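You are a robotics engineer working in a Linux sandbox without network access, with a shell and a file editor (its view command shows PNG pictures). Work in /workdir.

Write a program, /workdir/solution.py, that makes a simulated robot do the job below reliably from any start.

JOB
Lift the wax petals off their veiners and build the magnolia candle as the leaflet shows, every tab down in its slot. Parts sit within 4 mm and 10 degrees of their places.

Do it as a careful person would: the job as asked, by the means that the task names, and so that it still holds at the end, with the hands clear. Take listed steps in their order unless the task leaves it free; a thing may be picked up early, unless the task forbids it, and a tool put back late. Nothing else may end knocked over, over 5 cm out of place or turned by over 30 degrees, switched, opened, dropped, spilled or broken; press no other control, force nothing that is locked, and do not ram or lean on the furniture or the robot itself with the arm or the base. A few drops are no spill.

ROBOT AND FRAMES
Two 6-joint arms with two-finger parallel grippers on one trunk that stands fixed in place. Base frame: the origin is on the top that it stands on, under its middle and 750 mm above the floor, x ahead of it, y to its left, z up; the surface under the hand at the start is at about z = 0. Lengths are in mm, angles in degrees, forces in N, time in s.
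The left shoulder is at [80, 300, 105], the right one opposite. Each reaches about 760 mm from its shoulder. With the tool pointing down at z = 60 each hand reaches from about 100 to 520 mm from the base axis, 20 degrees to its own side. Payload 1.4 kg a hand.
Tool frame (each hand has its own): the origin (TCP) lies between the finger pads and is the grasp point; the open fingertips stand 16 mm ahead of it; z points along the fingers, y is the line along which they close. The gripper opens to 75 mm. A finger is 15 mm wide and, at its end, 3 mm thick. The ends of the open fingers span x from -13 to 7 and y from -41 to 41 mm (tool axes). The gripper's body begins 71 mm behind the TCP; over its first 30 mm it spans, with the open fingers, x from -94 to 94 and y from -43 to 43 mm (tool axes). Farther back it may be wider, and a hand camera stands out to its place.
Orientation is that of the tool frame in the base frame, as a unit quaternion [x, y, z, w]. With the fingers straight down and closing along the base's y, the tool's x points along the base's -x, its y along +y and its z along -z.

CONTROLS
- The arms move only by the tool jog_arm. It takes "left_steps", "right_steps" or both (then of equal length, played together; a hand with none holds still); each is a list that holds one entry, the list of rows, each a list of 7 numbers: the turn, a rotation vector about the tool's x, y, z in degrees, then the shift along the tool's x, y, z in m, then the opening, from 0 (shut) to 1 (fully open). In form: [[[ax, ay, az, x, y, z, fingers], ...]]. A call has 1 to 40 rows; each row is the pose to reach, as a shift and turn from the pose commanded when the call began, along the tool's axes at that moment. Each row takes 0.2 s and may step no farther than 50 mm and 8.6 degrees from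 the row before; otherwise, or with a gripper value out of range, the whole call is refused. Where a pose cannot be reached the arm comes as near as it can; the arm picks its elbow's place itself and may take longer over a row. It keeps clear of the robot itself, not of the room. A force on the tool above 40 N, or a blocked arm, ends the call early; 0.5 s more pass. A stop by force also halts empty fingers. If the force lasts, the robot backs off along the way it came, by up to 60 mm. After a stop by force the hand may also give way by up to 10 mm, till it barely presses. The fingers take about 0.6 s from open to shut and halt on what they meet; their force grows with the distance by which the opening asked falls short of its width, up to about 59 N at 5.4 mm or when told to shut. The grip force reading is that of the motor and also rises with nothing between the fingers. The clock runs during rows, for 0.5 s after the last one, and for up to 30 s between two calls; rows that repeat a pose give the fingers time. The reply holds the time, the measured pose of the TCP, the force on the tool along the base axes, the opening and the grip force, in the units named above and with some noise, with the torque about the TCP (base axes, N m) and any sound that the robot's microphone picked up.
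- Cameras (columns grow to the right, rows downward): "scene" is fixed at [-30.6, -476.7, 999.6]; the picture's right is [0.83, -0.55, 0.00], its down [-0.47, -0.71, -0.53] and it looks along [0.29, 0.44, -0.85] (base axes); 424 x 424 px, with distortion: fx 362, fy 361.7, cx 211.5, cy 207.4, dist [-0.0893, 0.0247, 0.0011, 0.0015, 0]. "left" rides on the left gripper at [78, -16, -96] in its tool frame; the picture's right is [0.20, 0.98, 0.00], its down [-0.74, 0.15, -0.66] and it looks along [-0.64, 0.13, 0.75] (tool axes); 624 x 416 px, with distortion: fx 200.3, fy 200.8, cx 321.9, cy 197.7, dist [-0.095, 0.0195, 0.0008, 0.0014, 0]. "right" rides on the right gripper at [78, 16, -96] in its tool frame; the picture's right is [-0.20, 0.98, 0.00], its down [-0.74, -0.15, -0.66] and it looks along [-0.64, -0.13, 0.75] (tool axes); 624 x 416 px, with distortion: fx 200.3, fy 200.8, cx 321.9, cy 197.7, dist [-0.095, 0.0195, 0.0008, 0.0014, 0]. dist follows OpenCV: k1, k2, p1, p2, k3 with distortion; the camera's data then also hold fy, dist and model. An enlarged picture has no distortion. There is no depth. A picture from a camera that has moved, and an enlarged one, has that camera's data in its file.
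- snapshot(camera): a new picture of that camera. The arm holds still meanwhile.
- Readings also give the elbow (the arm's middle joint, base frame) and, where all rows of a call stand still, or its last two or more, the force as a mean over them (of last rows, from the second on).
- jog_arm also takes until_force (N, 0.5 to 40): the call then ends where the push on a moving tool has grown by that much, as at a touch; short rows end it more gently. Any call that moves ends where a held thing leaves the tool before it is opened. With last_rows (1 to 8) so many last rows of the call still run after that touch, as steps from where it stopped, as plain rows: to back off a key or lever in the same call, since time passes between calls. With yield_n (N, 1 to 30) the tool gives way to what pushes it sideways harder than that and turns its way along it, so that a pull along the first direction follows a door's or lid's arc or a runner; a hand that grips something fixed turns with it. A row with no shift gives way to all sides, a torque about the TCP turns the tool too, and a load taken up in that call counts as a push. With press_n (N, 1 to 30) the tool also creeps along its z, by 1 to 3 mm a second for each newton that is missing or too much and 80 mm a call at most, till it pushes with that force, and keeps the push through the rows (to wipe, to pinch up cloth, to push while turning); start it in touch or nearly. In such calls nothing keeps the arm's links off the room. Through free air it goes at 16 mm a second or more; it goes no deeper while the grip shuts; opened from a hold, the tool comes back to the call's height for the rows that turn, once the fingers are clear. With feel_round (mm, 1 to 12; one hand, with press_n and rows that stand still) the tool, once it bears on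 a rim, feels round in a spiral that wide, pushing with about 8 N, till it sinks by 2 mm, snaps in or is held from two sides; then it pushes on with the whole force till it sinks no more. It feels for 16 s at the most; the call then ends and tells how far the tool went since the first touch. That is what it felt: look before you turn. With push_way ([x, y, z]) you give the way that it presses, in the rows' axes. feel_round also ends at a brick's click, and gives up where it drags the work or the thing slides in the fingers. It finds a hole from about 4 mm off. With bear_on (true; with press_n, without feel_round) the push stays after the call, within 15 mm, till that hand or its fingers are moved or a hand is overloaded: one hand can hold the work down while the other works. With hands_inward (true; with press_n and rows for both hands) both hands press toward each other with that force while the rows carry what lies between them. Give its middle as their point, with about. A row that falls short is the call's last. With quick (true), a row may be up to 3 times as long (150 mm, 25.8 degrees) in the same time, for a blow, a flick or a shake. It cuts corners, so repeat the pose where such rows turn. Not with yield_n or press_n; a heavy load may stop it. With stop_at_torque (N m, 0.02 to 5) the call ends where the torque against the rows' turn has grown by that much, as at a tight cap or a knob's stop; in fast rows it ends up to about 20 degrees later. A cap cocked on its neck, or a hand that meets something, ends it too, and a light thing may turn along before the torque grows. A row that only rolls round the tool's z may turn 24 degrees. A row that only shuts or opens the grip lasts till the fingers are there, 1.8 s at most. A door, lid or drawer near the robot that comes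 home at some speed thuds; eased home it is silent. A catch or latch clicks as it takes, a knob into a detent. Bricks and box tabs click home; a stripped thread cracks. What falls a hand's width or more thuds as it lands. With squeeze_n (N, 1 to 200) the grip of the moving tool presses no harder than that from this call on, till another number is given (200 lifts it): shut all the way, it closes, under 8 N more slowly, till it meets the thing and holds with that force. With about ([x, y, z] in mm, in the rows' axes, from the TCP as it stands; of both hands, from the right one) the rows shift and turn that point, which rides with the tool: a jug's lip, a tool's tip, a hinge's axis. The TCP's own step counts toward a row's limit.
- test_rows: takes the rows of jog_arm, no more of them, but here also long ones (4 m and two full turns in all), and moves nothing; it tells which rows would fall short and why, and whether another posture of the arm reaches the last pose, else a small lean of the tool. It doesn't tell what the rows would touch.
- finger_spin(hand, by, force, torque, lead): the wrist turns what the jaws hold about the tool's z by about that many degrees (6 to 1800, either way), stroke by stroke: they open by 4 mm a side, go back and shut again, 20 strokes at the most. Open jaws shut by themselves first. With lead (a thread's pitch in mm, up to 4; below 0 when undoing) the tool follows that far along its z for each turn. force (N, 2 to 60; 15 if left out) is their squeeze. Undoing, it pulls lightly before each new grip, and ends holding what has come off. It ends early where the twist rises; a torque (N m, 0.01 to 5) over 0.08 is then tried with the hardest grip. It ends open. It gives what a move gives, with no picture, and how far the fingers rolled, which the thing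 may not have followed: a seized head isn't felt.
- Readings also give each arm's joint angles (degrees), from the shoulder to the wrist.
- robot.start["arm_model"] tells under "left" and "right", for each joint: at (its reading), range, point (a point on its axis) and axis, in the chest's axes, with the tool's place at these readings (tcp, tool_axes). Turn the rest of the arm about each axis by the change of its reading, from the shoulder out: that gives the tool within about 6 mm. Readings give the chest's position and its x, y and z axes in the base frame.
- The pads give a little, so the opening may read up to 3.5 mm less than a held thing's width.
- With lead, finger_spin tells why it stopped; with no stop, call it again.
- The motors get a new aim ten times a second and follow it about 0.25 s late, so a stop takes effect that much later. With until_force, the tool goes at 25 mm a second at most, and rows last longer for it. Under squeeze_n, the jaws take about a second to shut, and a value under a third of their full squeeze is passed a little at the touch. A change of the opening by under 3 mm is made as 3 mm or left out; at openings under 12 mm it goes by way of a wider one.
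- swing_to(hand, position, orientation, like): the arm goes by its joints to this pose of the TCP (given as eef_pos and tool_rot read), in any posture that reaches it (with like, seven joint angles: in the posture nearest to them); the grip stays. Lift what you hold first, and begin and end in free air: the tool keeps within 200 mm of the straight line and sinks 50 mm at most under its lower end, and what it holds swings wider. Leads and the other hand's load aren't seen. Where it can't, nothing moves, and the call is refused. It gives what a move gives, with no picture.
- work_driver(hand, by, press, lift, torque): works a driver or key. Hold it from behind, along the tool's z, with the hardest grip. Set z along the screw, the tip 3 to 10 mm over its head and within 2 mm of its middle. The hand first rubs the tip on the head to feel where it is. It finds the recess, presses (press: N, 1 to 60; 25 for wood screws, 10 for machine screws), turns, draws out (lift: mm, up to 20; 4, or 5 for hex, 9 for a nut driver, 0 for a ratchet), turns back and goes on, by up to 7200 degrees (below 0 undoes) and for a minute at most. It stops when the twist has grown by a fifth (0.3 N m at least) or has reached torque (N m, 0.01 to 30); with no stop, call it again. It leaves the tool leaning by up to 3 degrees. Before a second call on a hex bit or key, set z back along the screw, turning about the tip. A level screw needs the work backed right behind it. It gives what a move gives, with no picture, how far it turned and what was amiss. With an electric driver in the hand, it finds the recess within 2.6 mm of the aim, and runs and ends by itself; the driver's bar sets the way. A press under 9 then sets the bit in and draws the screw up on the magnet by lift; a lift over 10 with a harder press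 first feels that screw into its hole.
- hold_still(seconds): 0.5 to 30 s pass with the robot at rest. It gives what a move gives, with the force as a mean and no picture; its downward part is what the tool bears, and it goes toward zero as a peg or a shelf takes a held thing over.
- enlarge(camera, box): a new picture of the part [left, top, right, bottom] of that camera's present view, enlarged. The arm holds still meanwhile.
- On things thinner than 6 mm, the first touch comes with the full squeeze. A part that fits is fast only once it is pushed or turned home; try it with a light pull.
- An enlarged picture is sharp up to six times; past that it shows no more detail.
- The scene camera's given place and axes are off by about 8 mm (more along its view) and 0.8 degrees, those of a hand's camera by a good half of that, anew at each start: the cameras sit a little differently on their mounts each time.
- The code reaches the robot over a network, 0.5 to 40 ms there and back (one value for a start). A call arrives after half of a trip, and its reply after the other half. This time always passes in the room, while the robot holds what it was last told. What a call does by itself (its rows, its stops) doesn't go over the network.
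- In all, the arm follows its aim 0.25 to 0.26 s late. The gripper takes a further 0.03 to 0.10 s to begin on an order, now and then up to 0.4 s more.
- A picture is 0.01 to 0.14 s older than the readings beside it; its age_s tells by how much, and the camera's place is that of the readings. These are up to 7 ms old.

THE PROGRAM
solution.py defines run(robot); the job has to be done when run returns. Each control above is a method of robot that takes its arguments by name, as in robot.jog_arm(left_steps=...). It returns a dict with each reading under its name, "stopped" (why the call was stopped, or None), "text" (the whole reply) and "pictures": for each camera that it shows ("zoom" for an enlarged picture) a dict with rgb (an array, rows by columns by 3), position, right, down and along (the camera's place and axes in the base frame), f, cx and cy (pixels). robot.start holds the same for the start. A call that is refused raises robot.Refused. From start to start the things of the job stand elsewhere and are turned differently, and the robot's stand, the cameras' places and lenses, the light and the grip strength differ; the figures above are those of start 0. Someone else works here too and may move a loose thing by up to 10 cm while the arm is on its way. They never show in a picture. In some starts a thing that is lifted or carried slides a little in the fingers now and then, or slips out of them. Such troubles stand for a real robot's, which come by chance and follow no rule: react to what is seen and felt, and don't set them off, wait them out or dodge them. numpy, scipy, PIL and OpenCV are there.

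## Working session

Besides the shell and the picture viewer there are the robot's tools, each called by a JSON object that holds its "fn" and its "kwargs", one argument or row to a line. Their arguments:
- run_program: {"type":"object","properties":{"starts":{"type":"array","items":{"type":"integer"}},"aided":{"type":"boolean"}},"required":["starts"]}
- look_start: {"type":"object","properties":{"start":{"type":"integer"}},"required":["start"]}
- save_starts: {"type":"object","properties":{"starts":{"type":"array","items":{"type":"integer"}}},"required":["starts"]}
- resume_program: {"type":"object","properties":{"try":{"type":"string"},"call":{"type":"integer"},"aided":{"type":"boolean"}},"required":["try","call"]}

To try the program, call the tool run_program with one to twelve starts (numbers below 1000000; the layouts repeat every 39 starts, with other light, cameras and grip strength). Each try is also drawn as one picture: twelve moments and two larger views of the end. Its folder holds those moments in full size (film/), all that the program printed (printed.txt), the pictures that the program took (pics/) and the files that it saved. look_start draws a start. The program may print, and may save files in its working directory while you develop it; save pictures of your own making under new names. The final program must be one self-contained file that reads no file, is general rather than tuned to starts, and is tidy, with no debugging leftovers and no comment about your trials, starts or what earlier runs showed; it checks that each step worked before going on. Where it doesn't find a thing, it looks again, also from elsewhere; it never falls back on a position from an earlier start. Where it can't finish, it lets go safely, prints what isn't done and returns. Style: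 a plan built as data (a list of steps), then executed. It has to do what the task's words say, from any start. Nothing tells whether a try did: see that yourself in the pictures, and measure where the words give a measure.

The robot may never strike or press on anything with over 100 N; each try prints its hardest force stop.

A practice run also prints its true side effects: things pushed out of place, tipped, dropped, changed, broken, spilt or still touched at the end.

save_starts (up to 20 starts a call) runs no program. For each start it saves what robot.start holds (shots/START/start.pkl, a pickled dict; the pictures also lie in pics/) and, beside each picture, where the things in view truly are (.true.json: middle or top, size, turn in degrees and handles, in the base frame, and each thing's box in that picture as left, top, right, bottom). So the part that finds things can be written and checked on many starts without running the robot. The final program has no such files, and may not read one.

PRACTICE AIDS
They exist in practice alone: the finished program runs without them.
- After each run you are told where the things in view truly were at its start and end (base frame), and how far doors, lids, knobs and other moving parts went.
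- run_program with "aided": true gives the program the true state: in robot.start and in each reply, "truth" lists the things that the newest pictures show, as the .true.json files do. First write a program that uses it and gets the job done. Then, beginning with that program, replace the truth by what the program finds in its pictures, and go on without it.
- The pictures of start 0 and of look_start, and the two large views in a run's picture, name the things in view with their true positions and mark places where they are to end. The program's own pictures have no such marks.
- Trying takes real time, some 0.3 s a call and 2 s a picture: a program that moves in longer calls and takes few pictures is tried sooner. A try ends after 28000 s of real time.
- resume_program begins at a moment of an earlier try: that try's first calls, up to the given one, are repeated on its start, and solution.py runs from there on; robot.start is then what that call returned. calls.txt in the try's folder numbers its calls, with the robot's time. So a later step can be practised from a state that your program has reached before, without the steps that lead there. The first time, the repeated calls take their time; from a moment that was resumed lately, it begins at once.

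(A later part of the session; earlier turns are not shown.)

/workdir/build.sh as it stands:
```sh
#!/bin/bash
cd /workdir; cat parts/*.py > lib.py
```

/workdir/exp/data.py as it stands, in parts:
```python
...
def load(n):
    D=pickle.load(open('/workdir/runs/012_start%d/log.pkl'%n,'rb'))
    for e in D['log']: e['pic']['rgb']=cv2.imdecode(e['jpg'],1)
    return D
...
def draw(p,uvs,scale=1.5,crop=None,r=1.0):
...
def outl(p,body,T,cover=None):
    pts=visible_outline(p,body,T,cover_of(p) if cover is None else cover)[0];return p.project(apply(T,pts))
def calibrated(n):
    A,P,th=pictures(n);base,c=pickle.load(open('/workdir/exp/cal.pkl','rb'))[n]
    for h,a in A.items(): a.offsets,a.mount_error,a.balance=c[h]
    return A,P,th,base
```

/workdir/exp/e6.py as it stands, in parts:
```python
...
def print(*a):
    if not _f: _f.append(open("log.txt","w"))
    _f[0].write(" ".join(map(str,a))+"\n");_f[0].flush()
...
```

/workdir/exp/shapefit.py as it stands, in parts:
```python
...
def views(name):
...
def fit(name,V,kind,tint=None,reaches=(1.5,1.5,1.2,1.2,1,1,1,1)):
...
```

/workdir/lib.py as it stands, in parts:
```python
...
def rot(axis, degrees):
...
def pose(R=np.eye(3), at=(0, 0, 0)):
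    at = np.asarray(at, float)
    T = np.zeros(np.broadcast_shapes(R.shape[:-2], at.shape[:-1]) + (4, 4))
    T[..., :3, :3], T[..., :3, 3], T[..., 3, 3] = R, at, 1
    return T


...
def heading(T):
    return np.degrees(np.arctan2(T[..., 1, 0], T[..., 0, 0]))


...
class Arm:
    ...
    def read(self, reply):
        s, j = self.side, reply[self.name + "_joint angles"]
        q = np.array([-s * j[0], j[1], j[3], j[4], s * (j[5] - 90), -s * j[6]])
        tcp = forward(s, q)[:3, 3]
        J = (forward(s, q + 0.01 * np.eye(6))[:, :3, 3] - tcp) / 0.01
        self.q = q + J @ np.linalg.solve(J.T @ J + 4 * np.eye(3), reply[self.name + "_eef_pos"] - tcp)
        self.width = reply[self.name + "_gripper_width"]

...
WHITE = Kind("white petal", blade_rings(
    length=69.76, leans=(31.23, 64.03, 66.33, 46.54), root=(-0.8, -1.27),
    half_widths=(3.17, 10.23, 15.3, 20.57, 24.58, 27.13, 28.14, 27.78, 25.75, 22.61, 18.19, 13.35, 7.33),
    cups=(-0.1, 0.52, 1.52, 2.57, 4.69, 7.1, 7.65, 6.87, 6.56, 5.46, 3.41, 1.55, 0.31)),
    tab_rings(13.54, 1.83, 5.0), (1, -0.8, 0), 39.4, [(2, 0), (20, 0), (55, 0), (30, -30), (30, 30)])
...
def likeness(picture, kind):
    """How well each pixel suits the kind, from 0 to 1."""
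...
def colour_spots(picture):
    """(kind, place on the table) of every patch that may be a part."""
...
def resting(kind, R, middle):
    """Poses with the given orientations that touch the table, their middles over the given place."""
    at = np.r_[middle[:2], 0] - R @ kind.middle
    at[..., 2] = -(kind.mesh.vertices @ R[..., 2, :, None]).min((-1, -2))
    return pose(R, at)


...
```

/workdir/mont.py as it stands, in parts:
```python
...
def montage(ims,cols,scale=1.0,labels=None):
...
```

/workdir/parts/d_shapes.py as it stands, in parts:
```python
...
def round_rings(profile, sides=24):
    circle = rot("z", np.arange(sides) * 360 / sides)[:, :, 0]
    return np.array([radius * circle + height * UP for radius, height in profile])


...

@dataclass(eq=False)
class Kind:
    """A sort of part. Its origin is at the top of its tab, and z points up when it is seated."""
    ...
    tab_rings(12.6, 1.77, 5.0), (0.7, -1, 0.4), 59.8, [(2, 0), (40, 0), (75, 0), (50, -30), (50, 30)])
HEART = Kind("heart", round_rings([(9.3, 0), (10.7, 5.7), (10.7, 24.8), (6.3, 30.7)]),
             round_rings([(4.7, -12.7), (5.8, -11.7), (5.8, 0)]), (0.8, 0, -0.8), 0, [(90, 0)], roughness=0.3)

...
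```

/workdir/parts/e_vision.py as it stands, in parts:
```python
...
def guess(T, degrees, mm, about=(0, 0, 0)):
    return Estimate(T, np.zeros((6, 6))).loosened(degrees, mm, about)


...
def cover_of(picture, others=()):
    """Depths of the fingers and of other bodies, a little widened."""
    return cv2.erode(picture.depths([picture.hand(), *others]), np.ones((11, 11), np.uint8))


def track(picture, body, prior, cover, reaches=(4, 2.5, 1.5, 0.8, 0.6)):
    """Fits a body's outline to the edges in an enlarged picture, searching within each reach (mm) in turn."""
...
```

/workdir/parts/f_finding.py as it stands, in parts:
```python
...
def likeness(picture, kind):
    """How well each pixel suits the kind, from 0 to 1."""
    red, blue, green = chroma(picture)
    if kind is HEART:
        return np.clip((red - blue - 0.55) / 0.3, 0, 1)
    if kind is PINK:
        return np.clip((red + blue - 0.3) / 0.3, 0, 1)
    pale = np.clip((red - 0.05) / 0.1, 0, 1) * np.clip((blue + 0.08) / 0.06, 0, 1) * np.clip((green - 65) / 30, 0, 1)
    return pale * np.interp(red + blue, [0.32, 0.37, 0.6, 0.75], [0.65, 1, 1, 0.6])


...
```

View /workdir/v/a.png

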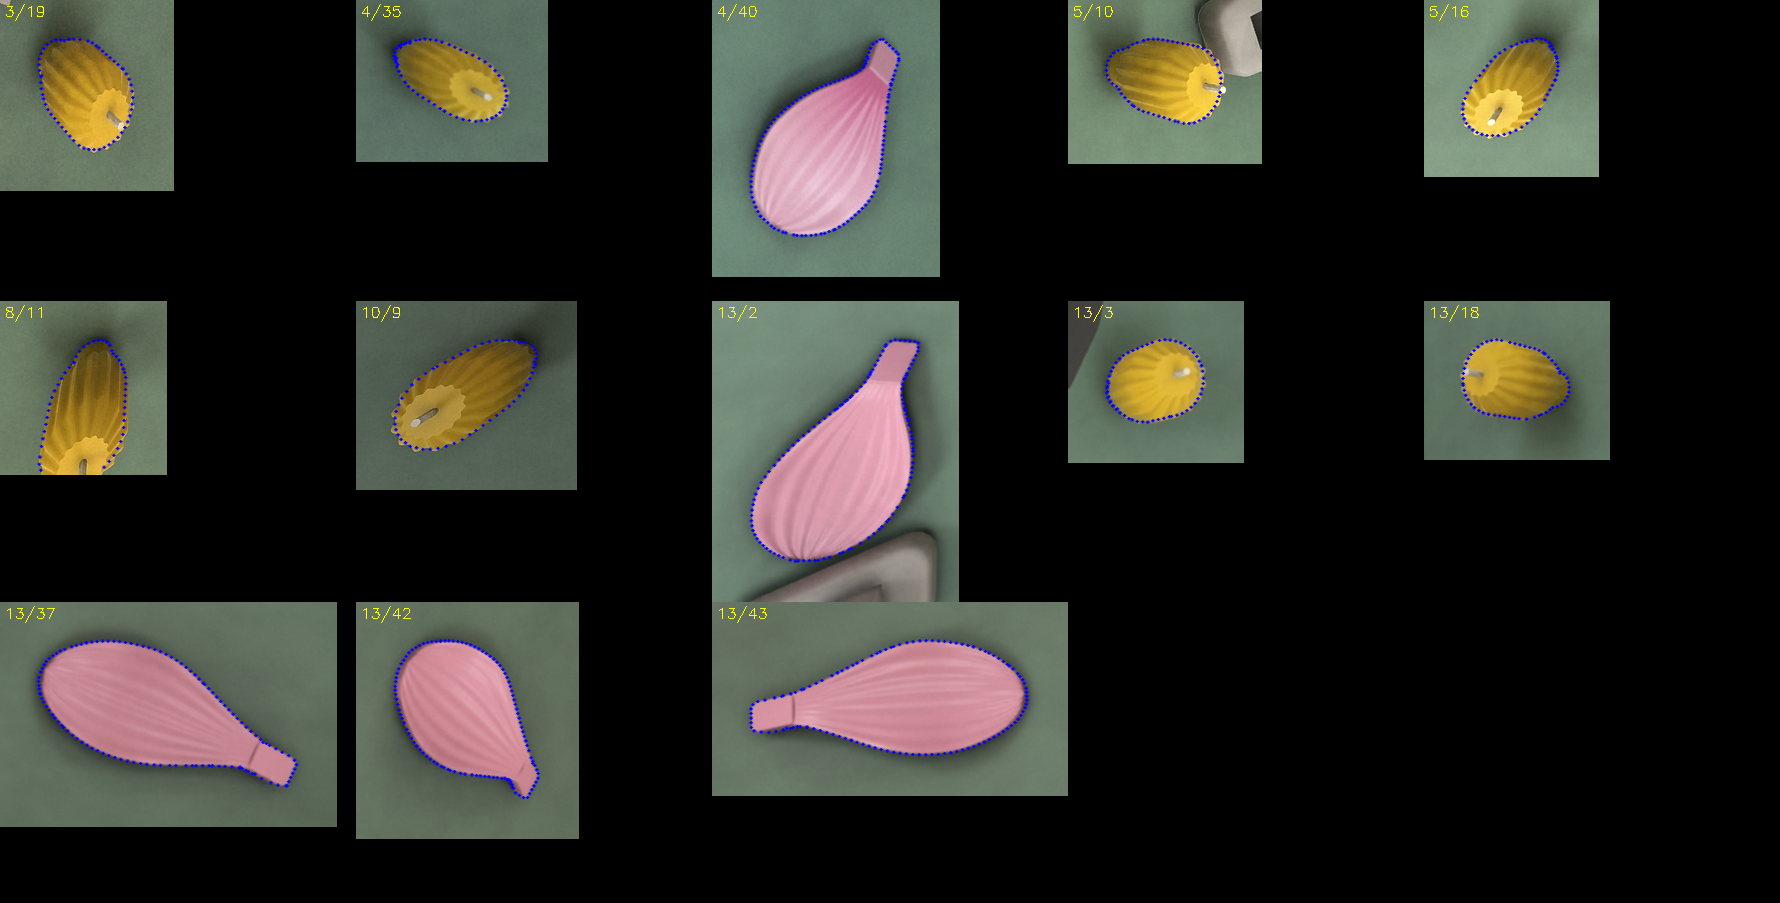

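```bash
cd /workdir; cat > /tmp/a.py <<'E'
import sys;sys.path.insert(0,'exp')
from shapefit import *
V,kind=views('heart');print(len(V));P,g=fit('heart',V,kind,reaches=(3,)*6+(2,)*5+(1,)*5);print(np.round(P,2).tolist())
cv2.imwrite('v/a.png',montage([draw(p,[p.uv],1.5,crop=15) for p in V],6))
A,Ps,th,base=calibrated(3);p=Ps[34]
T=resting(WHITE,rot('z',3)@rot('y',2),[273+8,126]);T[2,3]+=4
for b in (WHITE.whole,[(WHITE.crown,np.eye(4))]):
  for dx in(-4,0,4):
    f=track(p,b,guess(pose(at=[dx,0,0])@T,12,8,WHITE.middle),cover_of(p),(5,4,3,2,1.2,.7,.7));print(f.score,heading(f.pose),f.pose[:3,3]-T[:3,3])
print(colour_spots(p))
cv2.imwrite('v/b.png',np.hstack([draw(p,[outl(p,b,f.pose)],1),cv2.cvtColor(np.uint8(likeness(p,WHITE)*255)[::-1,::-1],cv2.COLOR_GRAY2BGR)]))
E
python3 /tmp/a.py
```

```text
0.9119216795574259
0.9530372015055829
0.955731685213243
10
res 50/90/98%: [ 4.79 24.65 46.94]  dz 0.04+-0.48  close 0.00  contrast 0.29
[9.47, 10.94, 10.95, 6.47, 5.95, 5.87, 25.05, 31.12, 12.92, 4.7]
0.7529410270104077 1.781426147852085 [2.38 0.86 1.81]
0.743916733952059 1.9687771394556555 [2.37 0.75 1.79]
0.7773861805447383 1.5294669175109055 [2.4  1.01 1.84]
0.8482166609838901 1.5213993222013642 [2.41 1.01 1.9 ]
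0.7905581388974338 1.6950014156121793 [2.39 0.94 1.83]
0.7645143668854972 1.7795101467801882 [2.39 0.88 1.84]
[(Kind(name='white petal', body=array([[[ -1.95,  -3.17,  -0.57],
        [ -1.99,  -2.38,  -0.55],
        [ -2.02,  -1.58,  -0.53],
        ...,
        [  0.46,  -1.58,  -2.03],
        [  0.49,  -2.38,  -2.05],
        [  0.53,  -3.17,  -2.07]],

       [[ -0.72,  -7.14,   1.7 ],
        [ -0.67,  -5.35,   1.66],
        [ -0.64,  -3.57,   1.64],
        ...,
        [  1.7 ,  -3.57,  -0.08],
        [  1.66,  -5.35,  -0.05],
        [  1.61,  -7.14,  -0.02]],

       [[  0.6 , -10.23,   3.96],
        [  0.77,  -7.67,   3.81],
        [  0.9 ,  -5.12,   3.7 ],
        ...,
        [  3.08,  -5.12,   1.79],
        [  2.96,  -7.67,   1.9 ],
        [  2.79, -10.23,   2.05]],

       ...,

       [[ 54.98, -10.07,  34.79],
        [ 55.19,  -7.55,  34.54],
        [ 55.35,  -5.03,  34.36],
        ...,
        [ 57.25,  -5.03,  32.18],
        [ 57.09,  -7.55,  32.35],
        [ 56.88, -10.07,  32.6 ]],

       [[ 56.02,  -7.33,  35.13],
        [ 56.11,  -5.5 ,  35.03],
        [ 56.17,  -3.67,  34.96],
        ...,
        [ 58.12,  -3.67,  32.81],
        [ 58.06,  -5.5 ,  32.88],
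        [ 57.97,  -7.33,  32.98]],

       [[ 56.71,  -4.15,  35.37],
        [ 56.72,  -3.12,  35.37],
        [ 56.72,  -2.08,  35.36],
        ...,
        [ 58.7 ,  -2.08,  33.24],
        [ 58.69,  -3.12,  33.25],
        [ 58.69,  -4.15,  33.25]]], shape=(26, 18, 3)), tab=array([[[ -1.83,  -4.  , -13.54],
        [  1.83,  -4.  , -13.54],
        [  1.83,   4.  , -13.54],
        [ -1.83,   4.  , -13.54]],

       [[ -1.83,  -5.  , -11.54],
        [  1.83,  -5.  , -11.54],
        [  1.83,   5.  , -11.54],
        [ -1.83,   5.  , -11.54]],

       [[ -1.83,  -5.  ,  -6.77],
        [  1.83,  -5.  ,  -6.77],
        [  1.83,   5.  ,  -6.77],
        [ -1.83,   5.  ,  -6.77]],

       [[ -1.83,  -5.  ,   0.  ],
        [  1.83,  -5.  ,   0.  ],
        [  1.83,   5.  ,   0.  ],
        [ -1.83,   5.  ,   0.  ]]]), tint=(1, -0.8, 0), rest_tilt=39.4, other_attitudes=[(2, 0), (20, 0), (55, 0), (30, -30), (30, 30)], roughness=0.12), array([241.59, 206.68,   6.56])), (Kind(name='white petal', body=array([[[ -1.95,  -3.17,  -0.57],
        [ -1.99,  -2.38,  -0.55],
        [ -2.02,  -1.58,  -0.53],
        ...,
        [  0.46,  -1.58,  -2.03],
        [  0.49,  -2.38,  -2.05],
        [  0.53,  -3.17,  -2.07]],

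       [[ -0.72,  -7.14,   1.7 ],
        [ -0.67,  -5.35,   1.66],
        [ -0.64,  -3.57,   1.64],
        ...,
        [  1.7 ,  -3.57,  -0.08],
        [  1.66,  -5.35,  -0.05],
        [  1.61,  -7.14,  -0.02]],

       [[  0.6 , -10.23,   3.96],
        [  0.77,  -7.67,   3.81],
        [  0.9 ,  -5.12,   3.7 ],
        ...,
        [  3.08,  -5.12,   1.79],
        [  2.96,  -7.67,   1.9 ],
        [  2.79, -10.23,   2.05]],

       ...,

       [[ 54.98, -10.07,  34.79],
        [ 55.19,  -7.55,  34.54],
        [ 55.35,  -5.03,  34.36],
        ...,
        [ 57.25,  -5.03,  32.18],
        [ 57.09,  -7.55,  32.35],
        [ 56.88, -10.07,  32.6 ]],

       [[ 56.02,  -7.33,  35.13],
        [ 56.11,  -5.5 ,  35.03],
        [ 56.17,  -3.67,  34.96],
        ...,
        [ 58.12,  -3.67,  32.81],
        [ 58.06,  -5.5 ,  32.88],
        [ 57.97,  -7.33,  32.98]],

       [[ 56.71,  -4.15,  35.37],
        [ 56.72,  -3.12,  35.37],
        [ 56.72,  -2.08,  35.36],
        ...,
        [ 58.7 ,  -2.08,  33.24],
        [ 58.69,  -3.12,  33.25],
        [ 58.69,  -4.15,  33.25]]], shape=(26, 18, 3)), tab=array([[[ -1.83,  -4.  , -13.54],
        [  1.83,  -4.  , -13.54],
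        [  1.83,   4.  , -13.54],
        [ -1.83,   4.  , -13.54]],

       [[ -1.83,  -5.  , -11.54],
        [  1.83,  -5.  , -11.54],
        [  1.83,   5.  , -11.54],
        [ -1.83,   5.  , -11.54]],

       [[ -1.83,  -5.  ,  -6.77],
        [  1.83,  -5.  ,  -6.77],
        [  1.83,   5.  ,  -6.77],
        [ -1.83,   5.  ,  -6.77]],

       [[ -1.83,  -5.  ,   0.  ],
        [  1.83,  -5.  ,   0.  ],
        [  1.83,   5.  ,   0.  ],
        [ -1.83,   5.  ,   0.  ]]]), tint=(1, -0.8, 0), rest_tilt=39.4, other_attitudes=[(2, 0), (20, 0), (55, 0), (30, -30), (30, 30)], roughness=0.12), array([274.36, 134.23,   6.56])), (Kind(name='white petal', body=array([[[ -1.95,  -3.17,  -0.57],
        [ -1.99,  -2.38,  -0.55],
        [ -2.02,  -1.58,  -0.53],
        ...,
        [  0.46,  -1.58,  -2.03],
        [  0.49,  -2.38,  -2.05],
        [  0.53,  -3.17,  -2.07]],

       [[ -0.72,  -7.14,   1.7 ],
        [ -0.67,  -5.35,   1.66],
        [ -0.64,  -3.57,   1.64],
        ...,
        [  1.7 ,  -3.57,  -0.08],
        [  1.66,  -5.35,  -0.05],
        [  1.61,  -7.14,  -0.02]],

       [[  0.6 , -10.23,   3.96],
        [  0.77,  -7.67,   3.81],
        [  0.9 ,  -5.12,   3.7 ],
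        ...,
        [  3.08,  -5.12,   1.79],
        [  2.96,  -7.67,   1.9 ],
        [  2.79, -10.23,   2.05]],

       ...,

       [[ 54.98, -10.07,  34.79],
        [ 55.19,  -7.55,  34.54],
        [ 55.35,  -5.03,  34.36],
        ...,
        [ 57.25,  -5.03,  32.18],
        [ 57.09,  -7.55,  32.35],
        [ 56.88, -10.07,  32.6 ]],

       [[ 56.02,  -7.33,  35.13],
        [ 56.11,  -5.5 ,  35.03],
        [ 56.17,  -3.67,  34.96],
        ...,
        [ 58.12,  -3.67,  32.81],
        [ 58.06,  -5.5 ,  32.88],
        [ 57.97,  -7.33,  32.98]],

       [[ 56.71,  -4.15,  35.37],
        [ 56.72,  -3.12,  35.37],
        [ 56.72,  -2.08,  35.36],
        ...,
        [ 58.7 ,  -2.08,  33.24],
        [ 58.69,  -3.12,  33.25],
        [ 58.69,  -4.15,  33.25]]], shape=(26, 18, 3)), tab=array([[[ -1.83,  -4.  , -13.54],
        [  1.83,  -4.  , -13.54],
        [  1.83,   4.  , -13.54],
        [ -1.83,   4.  , -13.54]],

       [[ -1.83,  -5.  , -11.54],
        [  1.83,  -5.  , -11.54],
        [  1.83,   5.  , -11.54],
        [ -1.83,   5.  , -11.54]],

       [[ -1.83,  -5.  ,  -6.77],
        [  1.83,  -5.  ,  -6.77],
        [  1.83,   5.  ,  -6.77],
        [ -1.83,   5.  ,  -6.77]],

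       [[ -1.83,  -5.  ,   0.  ],
        [  1.83,  -5.  ,   0.  ],
        [  1.83,   5.  ,   0.  ],
        [ -1.83,   5.  ,   0.  ]]]), tint=(1, -0.8, 0), rest_tilt=39.4, other_attitudes=[(2, 0), (20, 0), (55, 0), (30, -30), (30, 30)], roughness=0.12), array([268.83, 107.3 ,   6.56])), (Kind(name='white petal', body=array([[[ -1.95,  -3.17,  -0.57],
        [ -1.99,  -2.38,  -0.55],
        [ -2.02,  -1.58,  -0.53],
        ...,
        [  0.46,  -1.58,  -2.03],
        [  0.49,  -2.38,  -2.05],
        [  0.53,  -3.17,  -2.07]],

       [[ -0.72,  -7.14,   1.7 ],
        [ -0.67,  -5.35,   1.66],
        [ -0.64,  -3.57,   1.64],
        ...,
        [  1.7 ,  -3.57,  -0.08],
        [  1.66,  -5.35,  -0.05],
        [  1.61,  -7.14,  -0.02]],

       [[  0.6 , -10.23,   3.96],
        [  0.77,  -7.67,   3.81],
        [  0.9 ,  -5.12,   3.7 ],
        ...,
        [  3.08,  -5.12,   1.79],
        [  2.96,  -7.67,   1.9 ],
        [  2.79, -10.23,   2.05]],

       ...,

       [[ 54.98, -10.07,  34.79],
        [ 55.19,  -7.55,  34.54],
        [ 55.35,  -5.03,  34.36],
        ...,
        [ 57.25,  -5.03,  32.18],
        [ 57.09,  -7.55,  32.35],
        [ 56.88, -10.07,  32.6 ]],

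       [[ 56.02,  -7.33,  35.13],
        [ 56.11,  -5.5 ,  35.03],
        [ 56.17,  -3.67,  34.96],
        ...,
        [ 58.12,  -3.67,  32.81],
        [ 58.06,  -5.5 ,  32.88],
        [ 57.97,  -7.33,  32.98]],

       [[ 56.71,  -4.15,  35.37],
        [ 56.72,  -3.12,  35.37],
        [ 56.72,  -2.08,  35.36],
        ...,
        [ 58.7 ,  -2.08,  33.24],
        [ 58.69,  -3.12,  33.25],
        [ 58.69,  -4.15,  33.25]]], shape=(26, 18, 3)), tab=array([[[ -1.83,  -4.  , -13.54],
        [  1.83,  -4.  , -13.54],
        [  1.83,   4.  , -13.54],
        [ -1.83,   4.  , -13.54]],

       [[ -1.83,  -5.  , -11.54],
        [  1.83,  -5.  , -11.54],
        [  1.83,   5.  , -11.54],
        [ -1.83,   5.  , -11.54]],

       [[ -1.83,  -5.  ,  -6.77],
        [  1.83,  -5.  ,  -6.77],
        [  1.83,   5.  ,  -6.77],
        [ -1.83,   5.  ,  -6.77]],

       [[ -1.83,  -5.  ,   0.  ],
        [  1.83,  -5.  ,   0.  ],
        [  1.83,   5.  ,   0.  ],
        [ -1.83,   5.  ,   0.  ]]]), tint=(1, -0.8, 0), rest_tilt=39.4, other_attitudes=[(2, 0), (20, 0), (55, 0), (30, -30), (30, 30)], roughness=0.12), array([222.7 , 207.3 ,   6.56])), (Kind(name='white petal', body=array([[[ -1.95,  -3.17,  -0.57],
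        [ -1.99,  -2.38,  -0.55],
        [ -2.02,  -1.58,  -0.53],
        ...,
        [  0.46,  -1.58,  -2.03],
        [  0.49,  -2.38,  -2.05],
        [  0.53,  -3.17,  -2.07]],

       [[ -0.72,  -7.14,   1.7 ],
        [ -0.67,  -5.35,   1.66],
        [ -0.64,  -3.57,   1.64],
        ...,
        [  1.7 ,  -3.57,  -0.08],
        [  1.66,  -5.35,  -0.05],
        [  1.61,  -7.14,  -0.02]],

       [[  0.6 , -10.23,   3.96],
        [  0.77,  -7.67,   3.81],
        [  0.9 ,  -5.12,   3.7 ],
        ...,
        [  3.08,  -5.12,   1.79],
        [  2.96,  -7.67,   1.9 ],
        [  2.79, -10.23,   2.05]],

       ...,

       [[ 54.98, -10.07,  34.79],
        [ 55.19,  -7.55,  34.54],
        [ 55.35,  -5.03,  34.36],
        ...,
        [ 57.25,  -5.03,  32.18],
        [ 57.09,  -7.55,  32.35],
        [ 56.88, -10.07,  32.6 ]],

       [[ 56.02,  -7.33,  35.13],
        [ 56.11,  -5.5 ,  35.03],
        [ 56.17,  -3.67,  34.96],
        ...,
        [ 58.12,  -3.67,  32.81],
        [ 58.06,  -5.5 ,  32.88],
        [ 57.97,  -7.33,  32.98]],

       [[ 56.71,  -4.15,  35.37],
        [ 56.72,  -3.12,  35.37],
        [ 56.72,  -2.08,  35.36],
        ...,
        [ 58.7 ,  -2.08,  33.24],
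        [ 58.69,  -3.12,  33.25],
        [ 58.69,  -4.15,  33.25]]], shape=(26, 18, 3)), tab=array([[[ -1.83,  -4.  , -13.54],
        [  1.83,  -4.  , -13.54],
        [  1.83,   4.  , -13.54],
        [ -1.83,   4.  , -13.54]],

       [[ -1.83,  -5.  , -11.54],
        [  1.83,  -5.  , -11.54],
        [  1.83,   5.  , -11.54],
        [ -1.83,   5.  , -11.54]],

       [[ -1.83,  -5.  ,  -6.77],
        [  1.83,  -5.  ,  -6.77],
        [  1.83,   5.  ,  -6.77],
        [ -1.83,   5.  ,  -6.77]],

       [[ -1.83,  -5.  ,   0.  ],
        [  1.83,  -5.  ,   0.  ],
        [  1.83,   5.  ,   0.  ],
        [ -1.83,   5.  ,   0.  ]]]), tint=(1, -0.8, 0), rest_tilt=39.4, other_attitudes=[(2, 0), (20, 0), (55, 0), (30, -30), (30, 30)], roughness=0.12), array([262.45, 205.26,   6.56])), (Kind(name='pink petal', body=array([[[-1.57, -5.21, -2.77],
        [-2.06, -3.91, -2.66],
        [-2.41, -2.6 , -2.57],
        ...,
        [ 0.41, -2.6 , -3.24],
        [ 0.76, -3.91, -3.32],
        [ 1.25, -5.21, -3.44]],

       [[-1.69, -5.06, -0.53],
        [-1.88, -3.79, -0.47],
        [-2.02, -2.53, -0.43],
        ...,
        [ 0.76, -2.53, -1.27],
        [ 0.89, -3.79, -1.31],
        [ 1.08, -5.06, -1.36]],

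       [[-1.39, -5.41,  1.64],
        [-1.41, -4.06,  1.65],
        [-1.43, -2.71,  1.66],
        ...,
        [ 1.3 , -2.71,  0.67],
        [ 1.31, -4.06,  0.66],
        [ 1.34, -5.41,  0.65]],

       ...,

       [[31.06, -7.11, 44.42],
        [31.18, -5.33, 44.35],
        [31.26, -3.55, 44.3 ],
        ...,
        [33.77, -3.55, 42.84],
        [33.69, -5.33, 42.89],
        [33.57, -7.11, 42.96]],

       [[31.62, -5.13, 45.09],
        [31.68, -3.85, 45.06],
        [31.72, -2.56, 45.03],
        ...,
        [34.26, -2.56, 43.63],
        [34.22, -3.85, 43.66],
        [34.16, -5.13, 43.69]],

       [[31.96, -2.86, 45.56],
        [31.99, -2.15, 45.54],
        [32.02, -1.43, 45.53],
        ...,
        [34.57, -1.43, 44.17],
        [34.55, -2.15, 44.18],
        [34.52, -2.86, 44.19]]], shape=(26, 18, 3)), tab=array([[[ -1.77,  -4.  , -12.6 ],
        [  1.77,  -4.  , -12.6 ],
        [  1.77,   4.  , -12.6 ],
        [ -1.77,   4.  , -12.6 ]],

       [[ -1.77,  -5.  , -10.6 ],
        [  1.77,  -5.  , -10.6 ],
        [  1.77,   5.  , -10.6 ],
        [ -1.77,   5.  , -10.6 ]],

       [[ -1.77,  -5.  ,  -6.3 ],
        [  1.77,  -5.  ,  -6.3 ],
        [  1.77,   5.  ,  -6.3 ],
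        [ -1.77,   5.  ,  -6.3 ]],

       [[ -1.77,  -5.  ,   0.  ],
        [  1.77,  -5.  ,   0.  ],
        [  1.77,   5.  ,   0.  ],
        [ -1.77,   5.  ,   0.  ]]]), tint=(0.7, -1, 0.4), rest_tilt=59.8, other_attitudes=[(2, 0), (40, 0), (75, 0), (50, -30), (50, 30)], roughness=0.12), array([257.53, 124.17,   4.68]))]
```

View /workdir/v/b.png

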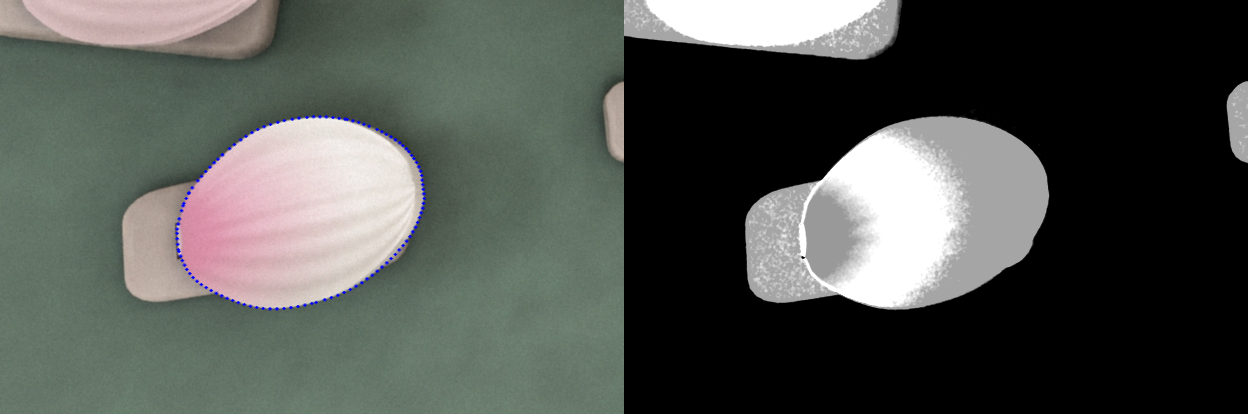

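```bash
cd /workdir; python3 - <<'E'
s=open('parts/f_finding.py').read()
s=s.replace('''    return pale * np.interp(red + blue, [0.32, 0.37, 0.6, 0.75], [0.65, 1, 1, 0.6])
''','''    rosy, bright = (red + blue - 0.33) / 0.04, (green / np.median(green) - 1.55) / 0.35
    return pale * (0.6 + 0.4 * np.clip(np.maximum(rosy, bright), 0, 1))
''')
open('parts/f_finding.py','w').write(s)
s=open('parts/d_shapes.py').read()
s=s.replace("@dataclass(eq=False)\nclass Kind","@dataclass(eq=False, repr=False)\nclass Kind")
s=s.replace('''[(9.3, 0), (10.7, 5.7), (10.7, 24.8), (6.3, 30.7)]),
             round_rings([(4.7, -12.7), (5.8, -11.7), (5.8, 0)]), (0.8, 0, -0.8), 0, [(90, 0)], roughness=0.3)''','''[(9.47, 0), (10.94, 5.87), (10.94, 25.05), (6.47, 31.1)]),
             round_rings([(4.9, -12.9), (5.9, -11.9), (5.9, 0)]), (0.8, 0, -0.8), 0, [(90, 0)], roughness=0.3)''')
open('parts/d_shapes.py','w').write(s)
E
./build.sh; python3 exp/t4.py w | awk '$3<0.7' ; python3 exp/t4.py h; python3 - <<'E'
import json,glob,numpy as np,cv2
im=np.full((760,1300,3),255,np.uint8)
for n in range(20):
    T={}
    for f in glob.glob('/workdir/shots/%d/pics/*.true.json'%n):
        for t in json.load(open(f))['things']: T[(t['name'],tuple(t['centre']))]=t
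    B=[t['centre'] for t in T.values() if t['name']=='flower base']
    if not B:
        for (nm,c),t in T.items():
            x,y=c[:2]
            if nm=='small casting veiner' and x in(392,342):
                for d in(200,285):
                    if (y+d)%50==45: B=[[x-57,y+d]]
            if nm=='large casting veiner' and x in(399,349):
                for d in(200,285):
                    if (y-d)%50==45: B=[[x-64,y-d]]
    print(n,B[0][:2] if B else None,end='; ')
    if not B: continue
    for (nm,c),t in T.items():
        col=(0,0,0) if 'white' in nm else (255,0,255) if 'pink' in nm else (0,180,255) if 'heart' in nm else (200,200,200) if 'veiner' in nm else None
        if col: cv2.circle(im,(int(650-(c[1]-B[0][1])),int(330-(c[0]-B[0][0]))),4,col,-1)
for v in range(-600,601,100): cv2.putText(im,str(v),(650-v-10,750),0,.4,(0,0,0))
for v in range(-300,301,100): cv2.putText(im,str(v),(0,330-v),0,.4,(0,0,0))
cv2.imwrite('/workdir/v/a.png',cv2.resize(im,None,fx=.7,fy=.7,interpolation=cv2.INTER_AREA))
E
```

```text
3 7 0.68 yaw    4/   3 tilt   3.0/ 2 roll   0.4 low  7.1 0.31s
5 5 0.68 yaw    3/   2 tilt   3.4/ 2 roll   0.3 low  7.3 0.31s
3 19 0.62 yaw   -0/ -85 tilt   0.1/ 0 roll  -0.1 low -0.4 0.16s
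4 35 0.57 yaw   -0/ -82 tilt   0.2/ 0 roll  -0.1 low -0.0 0.15s
5 10 0.79 yaw    1/ -33 tilt   0.4/ 0 roll  -0.4 low  0.1 0.15s
5 16 0.58 yaw    1/ -33 tilt   0.3/ 0 roll  -0.1 low -0.4 0.15s
8 11 0.58 yaw   -1/-159 tilt   0.3/ 0 roll  -0.0 low  0.0 0.16s
10 9 0.62 yaw    1/ 101 tilt   0.1/ 0 roll  -0.1 low -0.0 0.15s
13 3 0.57 yaw    1/-150 tilt   0.1/ 0 roll   0.1 low  0.3 0.15s
13 18 0.69 yaw    1/-150 tilt   0.2/ 0 roll  -0.0 low  0.1 0.16s
0 [335.0, 45.0]; 1 [335.0, 45.0]; 2 [335.0, 145.0]; 3 [335.0, -55.0]; 4 [285.0, 95.0]; 5 [335.0, -155.0]; 6 [335.0, 45.0]; 7 [335.0, -155.0]; 8 [335.0, -155.0]; 9 [335.0, 145.0]; 10 [335.0, 245.0]; 11 [335.0, -55.0]; 12 [285.0, -5.0]; 13 [335.0, 145.0]; 14 [335.0, 145.0]; 15 [335.0, 45.0]; 16 [335.0, 145.0]; 17 [335.0, 45.0]; 18 [335.0, -55.0]; 19 [335.0, -55.0]; 
```

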